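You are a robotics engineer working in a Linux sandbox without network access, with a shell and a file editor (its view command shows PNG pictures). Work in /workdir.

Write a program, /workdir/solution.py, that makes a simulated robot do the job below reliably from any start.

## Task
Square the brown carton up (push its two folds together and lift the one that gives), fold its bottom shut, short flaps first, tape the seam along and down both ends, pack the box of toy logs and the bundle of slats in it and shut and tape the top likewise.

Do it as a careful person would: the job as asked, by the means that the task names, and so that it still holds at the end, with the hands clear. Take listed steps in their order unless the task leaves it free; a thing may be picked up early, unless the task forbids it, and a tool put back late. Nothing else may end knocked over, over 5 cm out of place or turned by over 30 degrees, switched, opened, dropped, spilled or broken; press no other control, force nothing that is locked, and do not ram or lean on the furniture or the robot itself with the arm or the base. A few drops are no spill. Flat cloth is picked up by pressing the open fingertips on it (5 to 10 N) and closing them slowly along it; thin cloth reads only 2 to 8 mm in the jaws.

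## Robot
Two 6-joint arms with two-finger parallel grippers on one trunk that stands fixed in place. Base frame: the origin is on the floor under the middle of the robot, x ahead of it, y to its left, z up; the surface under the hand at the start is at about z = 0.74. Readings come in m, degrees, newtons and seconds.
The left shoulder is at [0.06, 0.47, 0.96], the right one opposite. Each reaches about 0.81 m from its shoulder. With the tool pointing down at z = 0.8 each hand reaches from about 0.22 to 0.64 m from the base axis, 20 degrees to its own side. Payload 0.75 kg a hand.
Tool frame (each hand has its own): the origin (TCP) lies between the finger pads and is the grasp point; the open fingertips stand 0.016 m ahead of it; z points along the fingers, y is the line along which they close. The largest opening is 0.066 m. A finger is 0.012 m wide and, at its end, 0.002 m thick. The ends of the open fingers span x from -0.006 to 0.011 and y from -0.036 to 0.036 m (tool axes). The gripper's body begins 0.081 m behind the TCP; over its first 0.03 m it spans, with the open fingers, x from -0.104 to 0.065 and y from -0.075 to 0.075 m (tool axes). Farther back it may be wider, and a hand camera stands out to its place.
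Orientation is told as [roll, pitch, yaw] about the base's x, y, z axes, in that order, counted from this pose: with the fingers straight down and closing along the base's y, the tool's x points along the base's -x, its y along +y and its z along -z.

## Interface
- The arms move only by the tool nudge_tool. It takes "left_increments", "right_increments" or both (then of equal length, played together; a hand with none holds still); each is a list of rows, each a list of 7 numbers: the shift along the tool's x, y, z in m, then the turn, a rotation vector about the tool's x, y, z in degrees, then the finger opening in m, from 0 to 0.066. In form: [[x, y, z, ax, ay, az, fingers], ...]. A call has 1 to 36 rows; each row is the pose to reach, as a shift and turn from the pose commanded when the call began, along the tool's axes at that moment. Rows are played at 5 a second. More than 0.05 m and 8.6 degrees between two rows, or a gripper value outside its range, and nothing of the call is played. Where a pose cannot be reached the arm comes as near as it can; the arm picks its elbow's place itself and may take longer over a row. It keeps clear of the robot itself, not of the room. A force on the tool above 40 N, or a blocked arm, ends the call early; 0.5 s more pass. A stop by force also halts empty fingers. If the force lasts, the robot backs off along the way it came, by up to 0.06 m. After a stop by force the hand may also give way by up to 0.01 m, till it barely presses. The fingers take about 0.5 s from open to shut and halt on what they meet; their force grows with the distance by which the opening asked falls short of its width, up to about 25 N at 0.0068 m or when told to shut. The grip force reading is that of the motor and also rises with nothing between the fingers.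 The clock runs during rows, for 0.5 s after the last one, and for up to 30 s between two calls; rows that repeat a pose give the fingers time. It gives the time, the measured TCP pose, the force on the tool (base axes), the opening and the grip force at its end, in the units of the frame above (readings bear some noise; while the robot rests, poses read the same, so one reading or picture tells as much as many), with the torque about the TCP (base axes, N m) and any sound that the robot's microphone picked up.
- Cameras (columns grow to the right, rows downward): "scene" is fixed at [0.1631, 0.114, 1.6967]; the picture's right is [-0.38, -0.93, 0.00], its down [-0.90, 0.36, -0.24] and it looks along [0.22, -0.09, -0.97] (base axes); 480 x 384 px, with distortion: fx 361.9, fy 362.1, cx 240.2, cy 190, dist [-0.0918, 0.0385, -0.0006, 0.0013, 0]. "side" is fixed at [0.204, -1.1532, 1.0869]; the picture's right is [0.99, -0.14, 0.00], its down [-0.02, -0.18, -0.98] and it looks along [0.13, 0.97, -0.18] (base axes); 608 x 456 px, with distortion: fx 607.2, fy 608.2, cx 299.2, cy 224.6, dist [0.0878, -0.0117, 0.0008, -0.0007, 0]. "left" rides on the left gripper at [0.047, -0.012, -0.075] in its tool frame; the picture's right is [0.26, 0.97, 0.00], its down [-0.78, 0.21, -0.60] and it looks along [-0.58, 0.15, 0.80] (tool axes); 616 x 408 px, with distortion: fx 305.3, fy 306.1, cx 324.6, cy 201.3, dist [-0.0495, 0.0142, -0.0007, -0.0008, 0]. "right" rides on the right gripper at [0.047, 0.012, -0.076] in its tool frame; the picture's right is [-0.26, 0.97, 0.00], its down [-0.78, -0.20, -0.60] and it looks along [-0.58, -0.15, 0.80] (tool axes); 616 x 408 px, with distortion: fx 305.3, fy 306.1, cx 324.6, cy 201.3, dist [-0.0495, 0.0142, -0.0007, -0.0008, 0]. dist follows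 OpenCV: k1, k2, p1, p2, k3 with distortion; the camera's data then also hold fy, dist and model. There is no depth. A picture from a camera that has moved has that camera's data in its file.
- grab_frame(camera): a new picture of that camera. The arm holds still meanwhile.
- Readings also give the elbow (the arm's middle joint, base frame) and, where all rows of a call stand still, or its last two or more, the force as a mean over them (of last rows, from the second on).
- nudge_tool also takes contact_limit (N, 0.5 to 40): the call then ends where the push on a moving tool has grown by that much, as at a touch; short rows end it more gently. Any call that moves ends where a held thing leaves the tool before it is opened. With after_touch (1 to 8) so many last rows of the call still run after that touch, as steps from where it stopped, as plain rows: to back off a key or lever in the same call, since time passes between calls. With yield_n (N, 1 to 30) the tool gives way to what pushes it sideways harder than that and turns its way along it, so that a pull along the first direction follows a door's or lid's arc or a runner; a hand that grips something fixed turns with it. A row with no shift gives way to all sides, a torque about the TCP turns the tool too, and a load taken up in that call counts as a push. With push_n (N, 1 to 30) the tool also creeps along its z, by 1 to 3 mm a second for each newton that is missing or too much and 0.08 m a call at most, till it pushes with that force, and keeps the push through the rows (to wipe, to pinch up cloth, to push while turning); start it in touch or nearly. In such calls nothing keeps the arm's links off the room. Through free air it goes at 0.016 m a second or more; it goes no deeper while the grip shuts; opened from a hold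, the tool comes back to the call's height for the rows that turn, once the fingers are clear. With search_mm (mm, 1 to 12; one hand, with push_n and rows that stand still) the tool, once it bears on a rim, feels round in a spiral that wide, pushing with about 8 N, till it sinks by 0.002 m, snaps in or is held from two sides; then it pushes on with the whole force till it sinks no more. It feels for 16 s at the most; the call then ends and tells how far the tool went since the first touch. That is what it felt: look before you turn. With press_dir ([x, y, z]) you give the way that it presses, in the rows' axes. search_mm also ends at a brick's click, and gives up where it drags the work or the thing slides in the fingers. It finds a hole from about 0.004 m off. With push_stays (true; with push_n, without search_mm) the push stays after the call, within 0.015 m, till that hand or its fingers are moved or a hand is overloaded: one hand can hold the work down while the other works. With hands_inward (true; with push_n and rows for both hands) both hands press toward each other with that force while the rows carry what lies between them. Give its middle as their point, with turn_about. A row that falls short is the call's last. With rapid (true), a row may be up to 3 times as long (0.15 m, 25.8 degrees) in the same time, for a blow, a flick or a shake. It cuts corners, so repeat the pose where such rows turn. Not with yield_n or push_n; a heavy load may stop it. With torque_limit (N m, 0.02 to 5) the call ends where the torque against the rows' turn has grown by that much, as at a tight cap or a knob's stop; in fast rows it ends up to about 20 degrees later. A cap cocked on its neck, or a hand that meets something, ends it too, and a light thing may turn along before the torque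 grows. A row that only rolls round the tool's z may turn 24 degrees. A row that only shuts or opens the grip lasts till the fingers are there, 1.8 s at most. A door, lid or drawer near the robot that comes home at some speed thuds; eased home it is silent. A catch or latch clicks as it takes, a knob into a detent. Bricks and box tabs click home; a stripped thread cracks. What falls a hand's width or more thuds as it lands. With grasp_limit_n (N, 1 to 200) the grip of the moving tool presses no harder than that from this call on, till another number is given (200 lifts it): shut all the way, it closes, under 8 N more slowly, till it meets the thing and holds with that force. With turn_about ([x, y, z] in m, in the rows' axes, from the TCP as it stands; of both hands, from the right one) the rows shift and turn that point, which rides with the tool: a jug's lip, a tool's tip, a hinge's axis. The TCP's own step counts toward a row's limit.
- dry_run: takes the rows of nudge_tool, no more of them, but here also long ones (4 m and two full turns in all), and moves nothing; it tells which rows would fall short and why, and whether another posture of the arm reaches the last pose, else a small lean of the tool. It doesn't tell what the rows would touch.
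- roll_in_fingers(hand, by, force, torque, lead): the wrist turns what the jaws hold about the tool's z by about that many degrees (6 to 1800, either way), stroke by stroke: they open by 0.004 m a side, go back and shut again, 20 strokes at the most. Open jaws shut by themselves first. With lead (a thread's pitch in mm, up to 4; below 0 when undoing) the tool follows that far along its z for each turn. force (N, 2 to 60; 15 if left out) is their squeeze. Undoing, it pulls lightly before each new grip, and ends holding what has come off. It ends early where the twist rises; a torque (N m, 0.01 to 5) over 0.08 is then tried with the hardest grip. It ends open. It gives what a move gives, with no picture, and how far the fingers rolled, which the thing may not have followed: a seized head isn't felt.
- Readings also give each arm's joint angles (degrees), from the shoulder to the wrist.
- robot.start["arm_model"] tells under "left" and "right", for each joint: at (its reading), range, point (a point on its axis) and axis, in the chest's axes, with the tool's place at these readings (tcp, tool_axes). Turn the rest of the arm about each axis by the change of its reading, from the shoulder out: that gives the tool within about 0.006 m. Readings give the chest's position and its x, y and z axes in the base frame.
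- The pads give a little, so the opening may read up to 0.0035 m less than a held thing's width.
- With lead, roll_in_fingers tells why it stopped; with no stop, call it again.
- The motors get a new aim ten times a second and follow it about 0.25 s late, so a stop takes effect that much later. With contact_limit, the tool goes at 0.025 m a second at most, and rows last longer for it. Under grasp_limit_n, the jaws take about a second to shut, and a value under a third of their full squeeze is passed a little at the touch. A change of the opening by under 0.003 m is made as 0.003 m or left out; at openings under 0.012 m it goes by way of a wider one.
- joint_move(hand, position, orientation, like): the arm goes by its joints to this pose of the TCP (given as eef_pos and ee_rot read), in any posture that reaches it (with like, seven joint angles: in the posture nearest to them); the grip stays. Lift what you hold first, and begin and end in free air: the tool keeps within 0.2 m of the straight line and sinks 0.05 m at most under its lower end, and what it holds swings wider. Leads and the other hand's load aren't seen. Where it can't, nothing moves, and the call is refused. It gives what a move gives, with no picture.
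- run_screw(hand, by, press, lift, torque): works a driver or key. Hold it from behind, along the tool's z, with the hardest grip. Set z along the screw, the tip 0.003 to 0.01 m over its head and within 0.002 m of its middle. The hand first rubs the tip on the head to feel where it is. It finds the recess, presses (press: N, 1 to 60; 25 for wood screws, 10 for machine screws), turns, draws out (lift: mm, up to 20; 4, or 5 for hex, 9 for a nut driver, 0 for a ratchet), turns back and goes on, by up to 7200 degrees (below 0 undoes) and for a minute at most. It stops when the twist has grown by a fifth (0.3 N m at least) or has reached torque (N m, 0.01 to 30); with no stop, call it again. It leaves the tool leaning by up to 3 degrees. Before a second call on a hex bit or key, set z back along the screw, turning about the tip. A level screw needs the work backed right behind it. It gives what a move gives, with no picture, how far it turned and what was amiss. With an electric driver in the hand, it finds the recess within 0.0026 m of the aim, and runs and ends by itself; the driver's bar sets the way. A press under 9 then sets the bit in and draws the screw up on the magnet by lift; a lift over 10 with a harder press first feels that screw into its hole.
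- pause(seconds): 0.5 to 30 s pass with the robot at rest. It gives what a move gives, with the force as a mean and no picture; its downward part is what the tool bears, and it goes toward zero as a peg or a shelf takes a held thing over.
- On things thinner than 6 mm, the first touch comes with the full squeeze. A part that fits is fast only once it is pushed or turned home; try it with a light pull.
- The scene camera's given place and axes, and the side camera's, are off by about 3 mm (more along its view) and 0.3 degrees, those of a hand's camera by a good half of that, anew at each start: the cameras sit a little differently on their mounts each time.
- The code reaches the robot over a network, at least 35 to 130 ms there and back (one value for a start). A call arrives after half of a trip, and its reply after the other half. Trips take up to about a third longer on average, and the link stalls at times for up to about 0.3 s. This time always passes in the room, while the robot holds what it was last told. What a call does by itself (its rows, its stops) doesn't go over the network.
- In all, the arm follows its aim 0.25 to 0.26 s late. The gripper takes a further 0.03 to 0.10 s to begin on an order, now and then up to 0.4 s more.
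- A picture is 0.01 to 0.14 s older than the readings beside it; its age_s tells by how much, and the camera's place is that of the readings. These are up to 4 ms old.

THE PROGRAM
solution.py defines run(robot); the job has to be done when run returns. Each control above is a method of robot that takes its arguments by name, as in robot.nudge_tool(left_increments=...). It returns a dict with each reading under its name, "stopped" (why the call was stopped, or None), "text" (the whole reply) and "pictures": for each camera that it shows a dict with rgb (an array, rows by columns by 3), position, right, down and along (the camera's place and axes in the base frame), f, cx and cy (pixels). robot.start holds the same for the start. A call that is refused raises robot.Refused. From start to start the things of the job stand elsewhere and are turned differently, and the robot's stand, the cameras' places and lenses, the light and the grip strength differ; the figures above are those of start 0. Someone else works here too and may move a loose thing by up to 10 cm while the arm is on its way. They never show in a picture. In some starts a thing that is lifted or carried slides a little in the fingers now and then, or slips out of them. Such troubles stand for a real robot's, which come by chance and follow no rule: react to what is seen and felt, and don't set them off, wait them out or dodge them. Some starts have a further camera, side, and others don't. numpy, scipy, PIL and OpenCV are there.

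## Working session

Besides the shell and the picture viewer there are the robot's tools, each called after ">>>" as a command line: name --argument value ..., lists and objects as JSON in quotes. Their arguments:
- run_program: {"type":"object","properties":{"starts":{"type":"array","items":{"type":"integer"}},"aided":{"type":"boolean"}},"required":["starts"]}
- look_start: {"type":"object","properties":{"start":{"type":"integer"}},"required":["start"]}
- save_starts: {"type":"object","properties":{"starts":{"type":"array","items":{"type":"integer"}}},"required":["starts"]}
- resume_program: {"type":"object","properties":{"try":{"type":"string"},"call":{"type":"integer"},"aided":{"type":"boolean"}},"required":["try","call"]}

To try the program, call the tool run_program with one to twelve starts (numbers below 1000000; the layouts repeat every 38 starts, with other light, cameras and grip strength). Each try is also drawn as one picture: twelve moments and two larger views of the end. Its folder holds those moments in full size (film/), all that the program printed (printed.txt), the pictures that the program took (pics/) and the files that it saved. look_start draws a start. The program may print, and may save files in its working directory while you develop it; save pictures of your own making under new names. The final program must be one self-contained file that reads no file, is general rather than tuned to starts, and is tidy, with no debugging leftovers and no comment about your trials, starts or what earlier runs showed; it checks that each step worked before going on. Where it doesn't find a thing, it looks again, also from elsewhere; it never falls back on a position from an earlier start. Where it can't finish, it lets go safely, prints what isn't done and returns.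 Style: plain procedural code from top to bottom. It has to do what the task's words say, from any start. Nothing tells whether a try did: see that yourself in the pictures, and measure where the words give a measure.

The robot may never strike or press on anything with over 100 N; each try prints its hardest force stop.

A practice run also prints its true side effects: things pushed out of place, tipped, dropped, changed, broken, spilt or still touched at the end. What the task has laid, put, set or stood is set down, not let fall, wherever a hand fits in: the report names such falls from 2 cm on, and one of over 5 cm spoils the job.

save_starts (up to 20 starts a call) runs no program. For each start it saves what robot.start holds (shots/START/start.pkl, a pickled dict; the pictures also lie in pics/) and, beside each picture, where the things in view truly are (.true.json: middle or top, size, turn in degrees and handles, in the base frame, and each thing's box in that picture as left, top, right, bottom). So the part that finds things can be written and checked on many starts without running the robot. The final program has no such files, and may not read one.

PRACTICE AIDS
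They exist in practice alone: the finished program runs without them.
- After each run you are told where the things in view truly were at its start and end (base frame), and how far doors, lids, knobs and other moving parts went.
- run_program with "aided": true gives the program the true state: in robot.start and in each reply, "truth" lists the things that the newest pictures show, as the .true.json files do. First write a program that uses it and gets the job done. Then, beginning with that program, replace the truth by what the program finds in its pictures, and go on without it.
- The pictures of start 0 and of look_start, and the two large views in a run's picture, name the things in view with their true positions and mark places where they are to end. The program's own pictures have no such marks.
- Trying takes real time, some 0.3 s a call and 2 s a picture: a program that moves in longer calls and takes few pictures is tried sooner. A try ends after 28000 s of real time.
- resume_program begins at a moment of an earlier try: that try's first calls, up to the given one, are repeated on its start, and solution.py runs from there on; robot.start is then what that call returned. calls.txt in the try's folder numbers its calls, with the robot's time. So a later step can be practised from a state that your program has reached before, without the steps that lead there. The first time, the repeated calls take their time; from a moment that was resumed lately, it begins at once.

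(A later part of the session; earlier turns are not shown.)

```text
truly, at the start (base frame, m): brown carton middle [0.366, -0.071, 0.742], turned -60.0 degrees; box of toy logs middle [0.345, 0.134, 0.761], turned 147.0 degrees; brown carton inside top [0.331, -0.091, 0.813], turned -60.0 degrees; bundle of slats middle [0.504, 0.153, 0.755], turned 151.0 degrees; brown carton back wall middle [0.435, -0.192, 0.751], turned to 178.0 degrees (shut 90.0, open 0.0); brown carton back bottom flap middle [0.365, -0.233, 0.751], turned to 0.0 degrees (shut 90.0, open 0.0); brown carton left wall middle [0.348, -0.04, 0.748], turned to 2.0 degrees (shut 90.0, open 0.0); brown carton back top flap middle [0.506, -0.151, 0.751], turned to 0.0 degrees (shut 90.0, open 0.0); brown carton right wall middle [0.453, -0.223, 0.744], turned to 2.0 degrees (shut 90.0, open 0.0); brown carton front bottom flap middle [0.295, -0.111, 0.742], turned to 0.0 degrees (shut 90.0, open 0.0); brown carton front top flap middle [0.436, -0.03, 0.742], turned to 0.0 degrees (shut 90.0, open 0.0); brown carton left bottom flap middle [0.281, -0.079, 0.748], turned to 0.0 degrees (shut 90.0, open 0.0); brown carton left top flap middle [0.415, -0.002, 0.748], turned to 0.0 degrees (shut 90.0, open 0.0); brown carton right bottom flap middle [0.386, -0.261, 0.744], turned to -0.0 degrees (shut 90.0, open 0.0); brown carton right top flap middle [0.52, -0.184, 0.744], turned to -0.0 degrees (shut 90.0, open 0.0); carton leaflet middle [0.704, -0.101, 0.873], turned -90.0 degrees
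truly, at the end (base frame, m): brown carton middle [0.399, -0.102, 0.787], turned -42.0 degrees; box of toy logs middle [0.36, -0.165, 0.768], turned 137.0 degrees; brown carton inside top [0.351, -0.155, 0.748], turned -42.0 degrees; bundle of slats middle [0.36, -0.166, 0.804], turned 137.0 degrees; brown carton right top flap middle [0.402, -0.199, 0.829], turned to 89.9 degrees (shut 90.0, open 0.0); red tape gun middle [0.453, -0.422, 0.769], turned 12.0 degrees; brown carton right wall middle [0.428, -0.225, 0.787], turned to 92.3 degrees (shut 90.0, open 0.0); brown carton back top flap middle [0.322, -0.178, 0.833], turned to 89.9 degrees (shut 90.0, open 0.0); brown carton front top flap middle [0.375, -0.128, 0.833], turned to 90.2 degrees (shut 90.0, open 0.0); brown carton back wall middle [0.298, -0.204, 0.787], turned to 87.7 degrees (shut 90.0, open 0.0)
truly, parts that move: brown carton back wall turns from 90 (shut) to 0 (open) degrees: 178 at the start, 45 to 178 on the way, 87.7 at the end; brown carton back bottom flap turns from 90 (shut) to 0 (open) degrees: 0 at the start, 0 to 90.3 on the way, 90 at the end; brown carton left wall turns from 90 (shut) to 0 (open) degrees: 2 at the start, 2 to 135.1 on the way, 92.3 at the end; brown carton back top flap turns from 90 (shut) to 0 (open) degrees: 0 at the start, -38.8 to 90.4 on the way, 89.9 at the end; brown carton right wall turns from 90 (shut) to 0 (open) degrees: 2 at the start, 2 to 135.1 on the way, 92.3 at the end; brown carton front bottom flap turns from 90 (shut) to 0 (open) degrees: 0 at the start, 0 to 90.4 on the way, 90 at the end; brown carton front top flap turns from 90 (shut) to 0 (open) degrees: 0 at the start, -37.4 to 90.3 on the way, 90.2 at the end; brown carton left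 bottom flap turns from 90 (shut) to 0 (open) degrees: 0 at the start, 0 to 124 on the way, 89.7 at the end
The carton is packed, shut and taped.

start 94: the program ran to its end; ended at 949 s after 551 calls; force stops 0; side effects: none; picture: runs/121_start94/film.png
truly, at the start (base frame, m): brown carton middle [0.428, -0.045, 0.742], turned -117.0 degrees; box of toy logs middle [0.351, 0.155, 0.761], turned -19.0 degrees; brown carton inside top [0.392, -0.027, 0.813], turned -117.0 degrees; bundle of slats middle [0.51, 0.15, 0.755], turned -150.0 degrees; brown carton left bottom flap middle [0.374, 0.021, 0.748], turned to 0.0 degrees (shut 90.0, open 0.0); brown carton front bottom flap middle [0.355, -0.008, 0.742], turned to 0.0 degrees (shut 90.0, open 0.0); brown carton left wall middle [0.444, -0.014, 0.748], turned to 2.0 degrees (shut 90.0, open 0.0); brown carton left top flap middle [0.513, -0.048, 0.748], turned to 0.0 degrees (shut 90.0, open 0.0); brown carton back bottom flap middle [0.292, -0.133, 0.751], turned to 0.0 degrees (shut 90.0, open 0.0); brown carton front top flap middle [0.5, -0.081, 0.742], turned to 0.0 degrees (shut 90.0, open 0.0); brown carton back wall middle [0.365, -0.17, 0.751], turned to 178.0 degrees (shut 90.0, open 0.0); brown carton back top flap middle [0.438, -0.206, 0.751], turned to 0.0 degrees (shut 90.0, open 0.0); carton leaflet middle [0.722, -0.076, 0.873], turned -85.0 degrees
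truly, at the end (base frame, m): brown carton middle [0.401, -0.105, 0.787], turned -41.0 degrees; box of toy logs middle [0.363, -0.167, 0.768], turned -41.0 degrees; brown carton inside top [0.354, -0.158, 0.748], turned -41.0 degrees; bundle of slats middle [0.364, -0.166, 0.804], turned 140.0 degrees; brown carton right top flap middle [0.406, -0.203, 0.829], turned to 89.8 degrees (shut 90.0, open 0.0); red tape gun middle [0.432, -0.436, 0.769], turned -7.0 degrees; brown carton right wall middle [0.432, -0.227, 0.787], turned to 92.3 degrees (shut 90.0, open 0.0); brown carton back top flap middle [0.326, -0.182, 0.833], turned to 89.9 degrees (shut 90.0, open 0.0); brown carton front top flap middle [0.378, -0.131, 0.833], turned to 90.2 degrees (shut 90.0, open 0.0); brown carton back wall middle [0.302, -0.209, 0.787], turned to 87.7 degrees (shut 90.0, open 0.0)
truly, parts that move: brown carton left bottom flap turns from 90 (shut) to 0 (open) degrees: 0 at the start, 0 to 125.4 on the way, 89.7 at the end; brown carton front bottom flap turns from 90 (shut) to 0 (open) degrees: 0 at the start, 0 to 90.4 on the way, 90 at the end; brown carton left wall turns from 90 (shut) to 0 (open) degrees: 2 at the start, 2 to 135.1 on the way, 92.3 at the end; brown carton left top flap turns from 90 (shut) to 0 (open) degrees: 0 at the start, 0 to 96.8 on the way, 89.8 at the end; brown carton back bottom flap turns from 90 (shut) to 0 (open) degrees: 0 at the start, 0 to 90.3 on the way, 90 at the end; brown carton front top flap turns from 90 (shut) to 0 (open) degrees: 0 at the start, -37.2 to 90.3 on the way, 90.2 at the end; brown carton back wall turns from 90 (shut) to 0 (open) degrees: 178 at the start, 45 to 178 on the way, 87.7 at the end; brown carton back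 top flap turns from 90 (shut) to 0 (open) degrees: 0 at the start, -41.3 to 90.4 on the way, 89.9 at the end
The carton is packed, shut and taped.

start 95: the program ran to its end; ended at 829 s after 454 calls; force stops 0; side effects: none; picture: runs/121_start95/film.png
truly, at the start (base frame, m): brown carton middle [0.445, -0.086, 0.742], turned -76.0 degrees; box of toy logs middle [0.338, 0.125, 0.761], turned 75.0 degrees; brown carton inside top [0.407, -0.095, 0.813], turned -76.0 degrees; bundle of slats middle [0.486, 0.12, 0.755], turned -25.0 degrees; brown carton back bottom flap middle [0.4, -0.241, 0.751], turned to 0.0 degrees (shut 90.0, open 0.0); brown carton right bottom flap middle [0.412, -0.274, 0.744], turned to -0.0 degrees (shut 90.0, open 0.0); brown carton back wall middle [0.479, -0.222, 0.751], turned to 178.0 degrees (shut 90.0, open 0.0); brown carton front bottom flap middle [0.366, -0.105, 0.742], turned to 0.0 degrees (shut 90.0, open 0.0); brown carton left bottom flap middle [0.362, -0.07, 0.748], turned to 0.0 degrees (shut 90.0, open 0.0); brown carton right wall middle [0.487, -0.256, 0.744], turned to 2.0 degrees (shut 90.0, open 0.0); brown carton left wall middle [0.437, -0.052, 0.748], turned to 2.0 degrees (shut 90.0, open 0.0); brown carton back top flap middle [0.558, -0.202, 0.751], turned to 0.0 degrees (shut 90.0, open 0.0); brown carton right top flap middle [0.562, -0.237, 0.744], turned to -0.0 degrees (shut 90.0, open 0.0); brown carton front top flap middle [0.524, -0.067, 0.742], turned to 0.0 degrees (shut 90.0, open 0.0); brown carton left top flap middle [0.512, -0.033, 0.748], turned to 0.0 degrees (shut 90.0, open 0.0); red tape gun middle [0.445, -0.442, 0.769], turned -2.0 degrees
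truly, at the end (base frame, m): brown carton middle [0.41, -0.092, 0.787], turned -45.0 degrees; box of toy logs middle [0.371, -0.155, 0.768], turned 134.0 degrees; brown carton inside top [0.359, -0.143, 0.748], turned -45.0 degrees; bundle of slats middle [0.373, -0.155, 0.804], turned -45.0 degrees; brown carton right top flap middle [0.409, -0.193, 0.829], turned to 89.8 degrees (shut 90.0, open 0.0); red tape gun middle [0.445, -0.443, 0.769], turned -4.0 degrees; brown carton right wall middle [0.434, -0.219, 0.787], turned to 90.0 degrees (shut 90.0, open 0.0); brown carton back top flap middle [0.333, -0.168, 0.833], turned to 89.9 degrees (shut 90.0, open 0.0); brown carton front top flap middle [0.385, -0.117, 0.833], turned to 90.2 degrees (shut 90.0, open 0.0); brown carton back wall middle [0.308, -0.193, 0.787], turned to 90.0 degrees (shut 90.0, open 0.0)
truly, parts that move: brown carton back bottom flap turns from 90 (shut) to 0 (open) degrees: 0 at the start, 0 to 90.3 on the way, 90 at the end; brown carton right bottom flap turns from 90 (shut) to 0 (open) degrees: -0 at the start, -0 to 116.1 on the way, 89.7 at the end; brown carton back wall turns from 90 (shut) to 0 (open) degrees: 178 at the start, 45 to 178 on the way, 90 at the end; brown carton front bottom flap turns from 90 (shut) to 0 (open) degrees: 0 at the start, 0 to 90.4 on the way, 90 at the end; brown carton left bottom flap turns from 90 (shut) to 0 (open) degrees: 0 at the start, 0 to 122.3 on the way, 89.7 at the end; brown carton right wall turns from 90 (shut) to 0 (open) degrees: 2 at the start, 2 to 135.1 on the way, 90 at the end; brown carton left wall turns from 90 (shut) to 0 (open) degrees: 2 at the start, 2 to 135.1 on the way, 90 at the end; brown carton back top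 flap turns from 90 (shut) to 0 (open) degrees: 0 at the start, -37.9 to 90.4 on the way, 89.9 at the end
Trouble: stopped in row 16 (right hand): the held thing left the tool; the commanded pose is now the measured one
The carton is packed, shut and taped.

start 96: the program ran to its end; ended at 1002 s after 546 calls; force stops 0; side effects: none; picture: runs/121_start96/film.png
truly, at the start (base frame, m): box of toy logs middle [0.428, 0.179, 0.761], turned 10.0 degrees; brown carton inside top [0.436, -0.002, 0.813], turned -107.0 degrees; bundle of slats middle [0.567, 0.25, 0.755], turned 0.0 degrees; packing scale tare button middle [0.335, 0.791, 0.899], slid to -0.0 (shut 0.0, open 0.002); packing scale middle [0.28, 0.877, 0.889], turned 0.0 degrees; brown carton back wall middle [0.433, -0.148, 0.751], turned to 178.0 degrees (shut 90.0, open 0.0); brown carton back bottom flap middle [0.355, -0.124, 0.751], turned to 0.0 degrees (shut 90.0, open 0.0); brown carton right bottom flap middle [0.348, -0.158, 0.744], turned to -0.0 degrees (shut 90.0, open 0.0); brown carton back top flap middle [0.51, -0.172, 0.751], turned to 0.0 degrees (shut 90.0, open 0.0); brown carton front bottom flap middle [0.396, 0.01, 0.742], turned to 0.0 degrees (shut 90.0, open 0.0); brown carton left wall middle [0.485, 0.019, 0.748], turned to 2.0 degrees (shut 90.0, open 0.0); brown carton left bottom flap middle [0.411, 0.042, 0.748], turned to 0.0 degrees (shut 90.0, open 0.0); brown carton front top flap middle [0.552, -0.038, 0.742], turned to 0.0 degrees (shut 90.0, open 0.0); brown carton left top flap middle [0.559, -0.004, 0.748], turned to 0.0 degrees (shut 90.0, open 0.0); red tape gun middle [0.601, -0.39, 0.769], turned 7.0 degrees; carton leaflet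 middle [0.745, -0.025, 0.873], turned -81.0 degrees
truly, at the end (base frame, m): brown carton middle [0.433, -0.114, 0.787], turned -44.0 degrees; box of toy logs middle [0.391, -0.174, 0.768], turned -43.0 degrees; brown carton inside top [0.383, -0.166, 0.748], turned -44.0 degrees; bundle of slats middle [0.392, -0.175, 0.804], turned -43.0 degrees; brown carton right top flap middle [0.433, -0.212, 0.829], turned to 89.8 degrees (shut 90.0, open 0.0); brown carton right wall middle [0.457, -0.238, 0.787], turned to 92.6 degrees (shut 90.0, open 0.0); brown carton back top flap middle [0.353, -0.187, 0.833], turned to 89.9 degrees (shut 90.0, open 0.0); brown carton front top flap middle [0.408, -0.14, 0.833], turned to 90.1 degrees (shut 90.0, open 0.0); red tape gun middle [0.605, -0.396, 0.769], turned -1.0 degrees; brown carton back wall middle [0.329, -0.213, 0.787], turned to 87.4 degrees (shut 90.0, open 0.0); brown carton right bottom flap middle [0.433, -0.212, 0.745], turned to 89.7 degrees (shut 90.0, open 0.0); brown carton left top flap middle [0.329, -0.115, 0.829], turned to 89.8 degrees (shut 90.0, open 0.0)
truly, parts that move: packing scale tare button slides from 0 (shut) to 2 (open) mm: -0 at the start, -0 to -0 on the way, -0 at the end; brown carton back wall turns from 90 (shut) to 0 (open) degrees: 178 at the start, 45 to 178 on the way, 87.4 at the end; brown carton back bottom flap turns from 90 (shut) to 0 (open) degrees: 0 at the start, 0 to 90.3 on the way, 90 at the end; brown carton right bottom flap turns from 90 (shut) to 0 (open) degrees: -0 at the start, -0 to 122.9 on the way, 89.7 at the end; brown carton back top flap turns from 90 (shut) to 0 (open) degrees: 0 at the start, -39.1 to 90.4 on the way, 89.9 at the end; brown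 carton front bottom flap turns from 90 (shut) to 0 (open) degrees: 0 at the start, 0 to 90.4 on the way, 90 at the end; brown carton left wall turns from 90 (shut) to 0 (open) degrees: 2 at the start, 2 to 135.1 on the way, 92.6 at the end; brown carton left bottom flap turns from 90 (shut) to 0 (open) degrees: 0 at the start, 0 to 123.7 on the way, 89.7 at the end
Trouble: stopped in row 12 (right hand): the held thing left the tool; the commanded pose is now the measured one
The carton is packed, shut and taped.

start 97: the program ran to its end; ended at 754 s after 402 calls; force stops 0; side effects: none; picture: runs/121_start97/film.png
truly, at the start (base frame, m): box of toy logs middle [0.324, 0.134, 0.761], turned 106.0 degrees; brown carton inside top [0.372, -0.08, 0.813], turned -112.0 degrees; bundle of slats middle [0.511, 0.116, 0.755], turned 173.0 degrees; packing scale middle [0.23, 0.827, 0.889], turned 0.0 degrees; brown carton back bottom flap middle [0.282, -0.195, 0.751], turned to 0.0 degrees (shut 90.0, open 0.0); brown carton back wall middle [0.357, -0.225, 0.751], turned to 178.0 degrees (shut 90.0, open 0.0); brown carton front bottom flap middle [0.333, -0.065, 0.742], turned to 0.0 degrees (shut 90.0, open 0.0); brown carton right bottom flap middle [0.273, -0.229, 0.744], turned to -0.0 degrees (shut 90.0, open 0.0); brown carton left bottom flap middle [0.35, -0.033, 0.748], turned to 0.0 degrees (shut 90.0, open 0.0); brown carton right wall middle [0.344, -0.257, 0.744], turned to 2.0 degrees (shut 90.0, open 0.0); brown carton left wall middle [0.422, -0.062, 0.748], turned to 2.0 degrees (shut 90.0, open 0.0); brown carton back top flap middle [0.433, -0.255, 0.751], turned to 0.0 degrees (shut 90.0, open 0.0); brown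 carton right top flap middle [0.416, -0.286, 0.744], turned to -0.0 degrees (shut 90.0, open 0.0); brown carton front top flap middle [0.485, -0.125, 0.742], turned to 0.0 degrees (shut 90.0, open 0.0); brown carton left top flap middle [0.494, -0.091, 0.748], turned to 0.0 degrees (shut 90.0, open 0.0); red tape gun middle [0.457, -0.418, 0.769], turned -5.0 degrees
truly, at the end (base frame, m): brown carton middle [0.408, -0.106, 0.787], turned -44.0 degrees; box of toy logs middle [0.368, -0.168, 0.768], turned 137.0 degrees; brown carton inside top [0.358, -0.158, 0.748], turned -44.0 degrees; bundle of slats middle [0.366, -0.165, 0.804], turned 137.0 degrees; brown carton right top flap middle [0.409, -0.206, 0.829], turned to 89.8 degrees (shut 90.0, open 0.0); red tape gun middle [0.459, -0.409, 0.769], turned -6.0 degrees; brown carton right wall middle [0.434, -0.231, 0.787], turned to 91.4 degrees (shut 90.0, open 0.0); brown carton back top flap middle [0.331, -0.182, 0.833], turned to 89.9 degrees (shut 90.0, open 0.0); brown carton front top flap middle [0.383, -0.132, 0.833], turned to 90.2 degrees (shut 90.0, open 0.0); brown carton back wall middle [0.306, -0.208, 0.787], turned to 88.6 degrees (shut 90.0, open 0.0); brown carton right bottom flap middle [0.409, -0.206, 0.745], turned to 89.7 degrees (shut 90.0, open 0.0)
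truly, parts that move: brown carton back bottom flap turns from 90 (shut) to 0 (open) degrees: 0 at the start, 0 to 90.3 on the way, 90 at the end; brown carton back wall turns from 90 (shut) to 0 (open) degrees: 178 at the start, 45 to 178 on the way, 88.6 at the end; brown carton front bottom flap turns from 90 (shut) to 0 (open) degrees: 0 at the start, 0 to 90.4 on the way, 90.1 at the end; brown carton right bottom flap turns from 90 (shut) to 0 (open) degrees: -0 at the start, -0 to 121.5 on the way, 89.7 at the end; brown carton left bottom flap turns from 90 (shut) to 0 (open) degrees: 0 at the start, 0 to 125.8 on the way, 89.7 at the end; brown carton right wall turns from 90 (shut) to 0 (open) degrees: 2 at the start, 2 to 135.1 on the way, 91.4 at the end; brown carton left wall turns from 90 (shut) to 0 (open) degrees: 2 at the start, 2 to 135.1 on the way, 91.4 at the end; brown carton back top flap turns from 90 (shut) to 0 (open) degrees: 0 at the start, -39.8 to 90.4 on the way, 89.9 at the end
The carton is packed, shut and taped.

start 98: the program ran to its end; ended at 834 s after 421 calls; force stops 0; side effects: none; picture: runs/121_start98/film.png
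truly, at the start (base frame, m): box of toy logs middle [0.373, 0.108, 0.761], turned 23.0 degrees; brown carton inside top [0.354, -0.122, 0.813], turned -85.0 degrees; bundle of slats middle [0.569, 0.15, 0.755], turned -1.0 degrees; packing scale tare button middle [0.285, 0.741, 0.899], slid to -0.0 (shut 0.0, open 0.002); packing scale middle [0.23, 0.827, 0.889], turned 0.0 degrees; brown carton back bottom flap middle [0.324, -0.265, 0.751], turned to 0.0 degrees (shut 90.0, open 0.0); brown carton back wall middle [0.405, -0.258, 0.751], turned to 178.0 degrees (shut 90.0, open 0.0); brown carton right bottom flap middle [0.331, -0.3, 0.744], turned to -0.0 degrees (shut 90.0, open 0.0); brown carton right wall middle [0.408, -0.293, 0.744], turned to 2.0 degrees (shut 90.0, open 0.0); brown carton front bottom flap middle [0.313, -0.125, 0.742], turned to 0.0 degrees (shut 90.0, open 0.0); brown carton back top flap middle [0.486, -0.252, 0.751], turned to 0.0 degrees (shut 90.0, open 0.0); brown carton left bottom flap middle [0.314, -0.09, 0.748], turned to 0.0 degrees (shut 90.0, open 0.0); brown carton left wall middle [0.391, -0.084, 0.748], turned to 2.0 degrees (shut 90.0, open 0.0); brown carton right top flap middle [0.485, -0.287, 0.744], turned to -0.0 degrees (shut 90.0, open 0.0); brown carton front top flap middle [0.475, -0.112, 0.742], turned to 0.0 degrees (shut 90.0, open 0.0); brown carton left top flap middle [0.468, -0.078, 0.748], turned to 0.0 degrees (shut 90.0, open 0.0)
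truly, at the end (base frame, m): brown carton middle [0.405, -0.105, 0.787], turned -39.0 degrees; box of toy logs middle [0.367, -0.168, 0.768], turned 141.0 degrees; brown carton inside top [0.359, -0.16, 0.748], turned -39.0 degrees; bundle of slats middle [0.369, -0.168, 0.804], turned -39.0 degrees; brown carton right top flap middle [0.413, -0.202, 0.829], turned to 89.9 degrees (shut 90.0, open 0.0); red tape gun middle [0.475, -0.431, 0.769], turned 9.0 degrees; brown carton right wall middle [0.439, -0.226, 0.787], turned to 92.6 degrees (shut 90.0, open 0.0); brown carton back top flap middle [0.331, -0.184, 0.833], turned to 89.9 degrees (shut 90.0, open 0.0); brown carton front top flap middle [0.382, -0.132, 0.833], turned to 90.2 degrees (shut 90.0, open 0.0); brown carton back wall middle [0.309, -0.212, 0.787], turned to 87.4 degrees (shut 90.0, open 0.0); brown carton right bottom flap middle [0.413, -0.202, 0.745], turned to 89.7 degrees (shut 90.0, open 0.0)
truly, parts that move: packing scale tare button slides from 0 (shut) to 2 (open) mm: -0 at the start, -0 to -0 on the way, -0 at the end; brown carton back bottom flap turns from 90 (shut) to 0 (open) degrees: 0 at the start, 0 to 90.3 on the way, 90 at the end; brown carton back wall turns from 90 (shut) to 0 (open) degrees: 178 at the start, 45 to 178 on the way, 87.4 at the end; brown carton right bottom flap turns from 90 (shut) to 0 (open) degrees: -0 at the start, -0 to 121.9 on the way, 89.7 at the end; brown carton right wall turns from 90 (shut) to 0 (open) degrees: 2 at the start, 2 to 135.1 on the way, 92.6 at the end; brown carton front bottom flap turns from 90 (shut) to 0 (open) degrees: 0 at the start, 0 to 90.4 on the way, 90 at the end; brown carton back top flap turns from 90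 (shut) to 0 (open) degrees: 0 at the start, -40.9 to 90.4 on the way, 89.9 at the end; brown carton left bottom flap turns from 90 (shut) to 0 (open) degrees: 0 at the start, 0 to 126 on the way, 89.7 at the end
The carton is packed, shut and taped.

start 99: the program ran to its end; ended at 799 s after 414 calls; force stops 0; side effects: none; picture: runs/121_start99/film.png
truly, at the start (base frame, m): brown carton middle [0.459, 0.027, 0.742], turned -85.0 degrees; box of toy logs middle [0.336, 0.201, 0.761], turned 15.0 degrees; brown carton inside top [0.419, 0.023, 0.813], turned -85.0 degrees; bundle of slats middle [0.505, 0.199, 0.755], turned -165.0 degrees; brown carton back bottom flap middle [0.391, -0.12, 0.751], turned to 0.0 degrees (shut 90.0, open 0.0); brown carton right bottom flap middle [0.398, -0.155, 0.744], turned to -0.0 degrees (shut 90.0, open 0.0); brown carton front bottom flap middle [0.378, 0.019, 0.742], turned to 0.0 degrees (shut 90.0, open 0.0); brown carton back wall middle [0.472, -0.112, 0.751], turned to 178.0 degrees (shut 90.0, open 0.0); brown carton left bottom flap middle [0.378, 0.055, 0.748], turned to 0.0 degrees (shut 90.0, open 0.0); brown carton right wall middle [0.475, -0.148, 0.744], turned to 2.0 degrees (shut 90.0, open 0.0); brown carton left wall middle [0.455, 0.062, 0.748], turned to 2.0 degrees (shut 90.0, open 0.0); brown carton back top flap middle [0.553, -0.105, 0.751], turned to 0.0 degrees (shut 90.0, open 0.0); brown carton right top flap middle [0.552, -0.14, 0.744], turned to -0.0 degrees (shut 90.0, open 0.0); brown carton front top flap middle [0.54, 0.035, 0.742], turned to 0.0 degrees (shut 90.0, open 0.0); brown carton left top flap middle [0.532, 0.069, 0.748], turned to 0.0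 degrees (shut 90.0, open 0.0); red tape gun middle [0.466, -0.391, 0.769], turned 4.0 degrees
truly, at the end (base frame, m): brown carton middle [0.409, -0.1, 0.787], turned -43.0 degrees; box of toy logs middle [0.372, -0.164, 0.768], turned -42.0 degrees; brown carton inside top [0.361, -0.153, 0.748], turned -43.0 degrees; bundle of slats middle [0.369, -0.164, 0.804], turned 137.0 degrees; brown carton right top flap middle [0.412, -0.198, 0.829], turned to 89.8 degrees (shut 90.0, open 0.0); red tape gun middle [0.458, -0.387, 0.769], turned 4.0 degrees; brown carton right wall middle [0.437, -0.223, 0.787], turned to 92.2 degrees (shut 90.0, open 0.0); brown carton back top flap middle [0.332, -0.176, 0.833], turned to 89.9 degrees (shut 90.0, open 0.0); brown carton front top flap middle [0.385, -0.126, 0.833], turned to 90.2 degrees (shut 90.0, open 0.0); brown carton back wall middle [0.308, -0.202, 0.787], turned to 87.8 degrees (shut 90.0, open 0.0); brown carton right bottom flap middle [0.412, -0.198, 0.745], turned to 89.7 degrees (shut 90.0, open 0.0)
truly, parts that move: brown carton back bottom flap turns from 90 (shut) to 0 (open) degrees: 0 at the start, 0 to 90.3 on the way, 90 at the end; brown carton right bottom flap turns from 90 (shut) to 0 (open) degrees: -0 at the start, -0 to 117.3 on the way, 89.7 at the end; brown carton front bottom flap turns from 90 (shut) to 0 (open) degrees: 0 at the start, 0 to 90.4 on the way, 90 at the end; brown carton back wall turns from 90 (shut) to 0 (open) degrees: 178 at the start, 45 to 178 on the way, 87.8 at the end; brown carton left bottom flap turns from 90 (shut) to 0 (open) degrees: 0 at the start, 0 to 124.4 on the way, 89.7 at the end; brown carton right wall turns from 90 (shut) to 0 (open)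 degrees: 2 at the start, 2 to 135.1 on the way, 92.2 at the end; brown carton left wall turns from 90 (shut) to 0 (open) degrees: 2 at the start, 2 to 135.1 on the way, 92.2 at the end; brown carton back top flap turns from 90 (shut) to 0 (open) degrees: 0 at the start, -37.9 to 90.4 on the way, 89.9 at the end
The carton is packed, shut and taped.

start 100: the program ran to its end; ended at 801 s after 424 calls; force stops 0; side effects: none; picture: runs/121_start100/film.png
truly, at the start (base frame, m): brown carton middle [0.437, -0.06, 0.742], turned -90.0 degrees; box of toy logs middle [0.316, 0.128, 0.761], turned 1.0 degrees; brown carton inside top [0.397, -0.06, 0.813], turned -90.0 degrees; bundle of slats middle [0.542, 0.13, 0.755], turned 0.0 degrees; brown carton back bottom flap middle [0.356, -0.2, 0.751], turned to 0.0 degrees (shut 90.0, open 0.0); brown carton back wall middle [0.437, -0.2, 0.751], turned to 178.0 degrees (shut 90.0, open 0.0); brown carton right bottom flap middle [0.36, -0.235, 0.744], turned to -0.0 degrees (shut 90.0, open 0.0); brown carton right wall middle [0.437, -0.235, 0.744], turned to 2.0 degrees (shut 90.0, open 0.0); brown carton front bottom flap middle [0.356, -0.06, 0.742], turned to 0.0 degrees (shut 90.0, open 0.0); brown carton left bottom flap middle [0.36, -0.025, 0.748], turned to 0.0 degrees (shut 90.0, open 0.0); brown carton back top flap middle [0.518, -0.2, 0.751], turned to 0.0 degrees (shut 90.0, open 0.0); brown carton left wall middle [0.437, -0.025, 0.748], turned to 2.0 degrees (shut 90.0, open 0.0); brown carton front top flap middle [0.518, -0.06, 0.742], turned to 0.0 degrees (shut 90.0, open 0.0); brown carton left top flap middle [0.514, -0.025, 0.748], turned to 0.0 degrees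 (shut 90.0, open 0.0); red tape gun middle [0.456, -0.415, 0.769], turned 0.0 degrees; carton leaflet middle [0.741, -0.13, 0.873], turned -90.0 degrees
truly, at the end (base frame, m): brown carton middle [0.407, -0.111, 0.787], turned -47.0 degrees; box of toy logs middle [0.36, -0.169, 0.768], turned -47.0 degrees; brown carton inside top [0.354, -0.16, 0.748], turned -47.0 degrees; bundle of slats middle [0.362, -0.166, 0.804], turned -47.0 degrees; brown carton right top flap middle [0.402, -0.211, 0.829], turned to 89.8 degrees (shut 90.0, open 0.0); red tape gun middle [0.456, -0.418, 0.769], turned -8.0 degrees; brown carton right wall middle [0.426, -0.238, 0.787], turned to 90.7 degrees (shut 90.0, open 0.0); brown carton back top flap middle [0.327, -0.183, 0.833], turned to 89.9 degrees (shut 90.0, open 0.0); brown carton front top flap middle [0.381, -0.135, 0.833], turned to 90.1 degrees (shut 90.0, open 0.0); brown carton back wall middle [0.3, -0.207, 0.787], turned to 89.3 degrees (shut 90.0, open 0.0); brown carton right bottom flap middle [0.402, -0.211, 0.745], turned to 89.7 degrees (shut 90.0, open 0.0)
truly, parts that move: brown carton back bottom flap turns from 90 (shut) to 0 (open) degrees: 0 at the start, 0 to 90.3 on the way, 90 at the end; brown carton back wall turns from 90 (shut) to 0 (open) degrees: 178 at the start, 45 to 178 on the way, 89.3 at the end; brown carton right bottom flap turns from 90 (shut) to 0 (open) degrees: -0 at the start, -0 to 124.4 on the way, 89.7 at the end; brown carton right wall turns from 90 (shut) to 0 (open) degrees: 2 at the start, 2 to 135 on the way, 90.7 at the end; brown carton front bottom flap turns from 90 (shut) to 0 (open) degrees: 0 at the start, 0 to 90.4 on the way, 90 at the end; brown carton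 left bottom flap turns from 90 (shut) to 0 (open) degrees: 0 at the start, 0 to 125.8 on the way, 89.7 at the end; brown carton back top flap turns from 90 (shut) to 0 (open) degrees: 0 at the start, -40.4 to 90.4 on the way, 89.9 at the end; brown carton left wall turns from 90 (shut) to 0 (open) degrees: 2 at the start, 2 to 135 on the way, 90.7 at the end
The carton is packed, shut and taped.

start 124: the program ran to its end; ended at 1013 s after 593 calls; force stops 0; side effects: none; picture: runs/121_start124/film.png
truly, at the start (base frame, m): brown carton middle [0.487, -0.06, 0.742], turned -90.0 degrees; box of toy logs middle [0.408, 0.164, 0.761], turned -151.0 degrees; brown carton inside top [0.447, -0.06, 0.813], turned -90.0 degrees; bundle of slats middle [0.603, 0.158, 0.755], turned 6.0 degrees; brown carton back bottom flap middle [0.406, -0.2, 0.751], turned to 0.0 degrees (shut 90.0, open 0.0); brown carton right bottom flap middle [0.41, -0.235, 0.744], turned to -0.0 degrees (shut 90.0, open 0.0); brown carton front bottom flap middle [0.406, -0.06, 0.742], turned to 0.0 degrees (shut 90.0, open 0.0); brown carton left bottom flap middle [0.41, -0.025, 0.748], turned to 0.0 degrees (shut 90.0, open 0.0); brown carton back wall middle [0.487, -0.2, 0.751], turned to 178.0 degrees (shut 90.0, open 0.0); brown carton right wall middle [0.487, -0.235, 0.744], turned to 2.0 degrees (shut 90.0, open 0.0); brown carton left wall middle [0.487, -0.025, 0.748], turned to 2.0 degrees (shut 90.0, open 0.0); brown carton back top flap middle [0.568, -0.2, 0.751], turned to 0.0 degrees (shut 90.0, open 0.0); brown carton right top flap middle [0.564, -0.235, 0.744], turned to -0.0 degrees (shut 90.0, open 0.0); brown carton front top flap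 middle [0.568, -0.06, 0.742], turned to 0.0 degrees (shut 90.0, open 0.0); brown carton left top flap middle [0.564, -0.025, 0.748], turned to 0.0 degrees (shut 90.0, open 0.0); red tape gun middle [0.506, -0.415, 0.769], turned 0.0 degrees
truly, at the end (base frame, m): brown carton middle [0.43, -0.124, 0.787], turned -46.0 degrees; box of toy logs middle [0.388, -0.187, 0.768], turned -44.0 degrees; brown carton inside top [0.378, -0.174, 0.748], turned -46.0 degrees; bundle of slats middle [0.388, -0.185, 0.804], turned -44.0 degrees; brown carton right top flap middle [0.426, -0.222, 0.829], turned to 89.7 degrees (shut 90.0, open 0.0); brown carton back top flap middle [0.348, -0.195, 0.833], turned to 89.8 degrees (shut 90.0, open 0.0); brown carton right wall middle [0.45, -0.249, 0.787], turned to 92.3 degrees (shut 90.0, open 0.0); red tape gun middle [0.51, -0.398, 0.769], turned 2.0 degrees; brown carton front top flap middle [0.404, -0.149, 0.833], turned to 90.0 degrees (shut 90.0, open 0.0); brown carton back wall middle [0.322, -0.219, 0.787], turned to 87.7 degrees (shut 90.0, open 0.0); brown carton left top flap middle [0.326, -0.121, 0.829], turned to 89.7 degrees (shut 90.0, open 0.0); brown carton right bottom flap middle [0.426, -0.222, 0.745], turned to 89.7 degrees (shut 90.0, open 0.0)
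truly, parts that move: brown carton back bottom flap turns from 90 (shut) to 0 (open) degrees: 0 at the start, 0 to 90.3 on the way, 90 at the end; brown carton right bottom flap turns from 90 (shut) to 0 (open) degrees: -0 at the start, -0 to 119.9 on the way, 89.7 at the end; brown carton front bottom flap turns from 90 (shut) to 0 (open) degrees: 0 at the start, 0 to 90.4 on the way, 90 at the end; brown carton left bottom flap turns from 90 (shut) to 0 (open) degrees: 0 at the start, 0 to 124 on the way, 89.7 at the end; brown carton back wall turns from 90 (shut) to 0 (open) degrees: 178 at the start, 45 to 178 on the way, 87.7 at the end; brown carton right wall turns from 90 (shut) to 0 (open) degrees: 2 at the start, 2 to 135.1 on the way, 92.3 at the end; brown carton left wall turns from 90 (shut) to 0 (open) degrees: 2 at the start, 2 to 135.1 on the way, 92.3 at the end; brown carton back top flap turns from 90 (shut) to 0 (open) degrees: 0 at the start, -38.1 to 90.4 on the way, 89.8 at the end
The carton is packed, shut and taped.
```

```bash
cd /workdir && for d in runs/121_*; do echo "== $d"; cat $d/printed.txt | head -20; done; cat tools/ends.py | head -40
```

```text
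== runs/121_start100
The carton is packed, shut and taped.
== runs/121_start124
The carton is packed, shut and taped.
== runs/121_start90
Trouble: the fingers have missed the box of toy logs
The carton is packed, shut and taped.
== runs/121_start91
The carton is packed, shut and taped.
== runs/121_start92
The carton is packed, shut and taped.
== runs/121_start93
The carton is packed, shut and taped.
== runs/121_start94
The carton is packed, shut and taped.
== runs/121_start95
Trouble: stopped in row 16 (right hand): the held thing left the tool; the commanded pose is now the measured one
The carton is packed, shut and taped.
== runs/121_start96
Trouble: stopped in row 12 (right hand): the held thing left the tool; the commanded pose is now the measured one
The carton is packed, shut and taped.
== runs/121_start97
The carton is packed, shut and taped.
== runs/121_start98
The carton is packed, shut and taped.
== runs/121_start99
The carton is packed, shut and taped.
# ends.py RUN first count : close-ups of the tape's ends in a tidy run
import glob,sys,json,cv2,os,numpy as np
ims=[]
for d in sorted(glob.glob(f'runs/{sys.argv[1]}_*'),key=lambda d:int(d.split('start')[1]))[int(sys.argv[2]):][:int(sys.argv[3])]:
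    P=[]
    for f in sorted(glob.glob(d+'/pics/*.json'),key=lambda f:int(os.path.basename(f).split('_')[0])):
        j=json.load(open(f)); n,c=os.path.basename(f)[:-5].split('_'); P.append((int(n),c,np.array(j['position']),f[:-5]+'.png'))
    pairs=[(a,b) for a,b in zip(P,P[1:]) if a[1]=='left' and b[1]=='right' and 3<b[0]-a[0]<9 and a[2][2]<1.08 and b[2][2]<1.08]
    hi=[p for p in pairs if p[1][2][2]>0.97][-1:]; lo=[p for p in pairs if p[1][2][2]<=0.97][-1:]
    row=[]
    for tag,pp in (('bottom',hi),('top',lo)):
        for p in (pp[0] if pp else (None,None)):
            if p is None: row.append(np.zeros((212,320,3),np.uint8)); continue
            im=cv2.imread(p[3])[0:318,70:550]; im=(255*(cv2.resize(im,(320,212),interpolation=cv2.INTER_AREA)/255)**0.75).astype(np.uint8); cv2.putText(im,f"{d.split('start')[1]} {tag} {p[1]}",(3,14),0,0.5,(0,255,0)); row.append(im)
    ims.append(np.hstack(row))
cv2.imwrite(sys.argv[4],np.vstack(ims))
```

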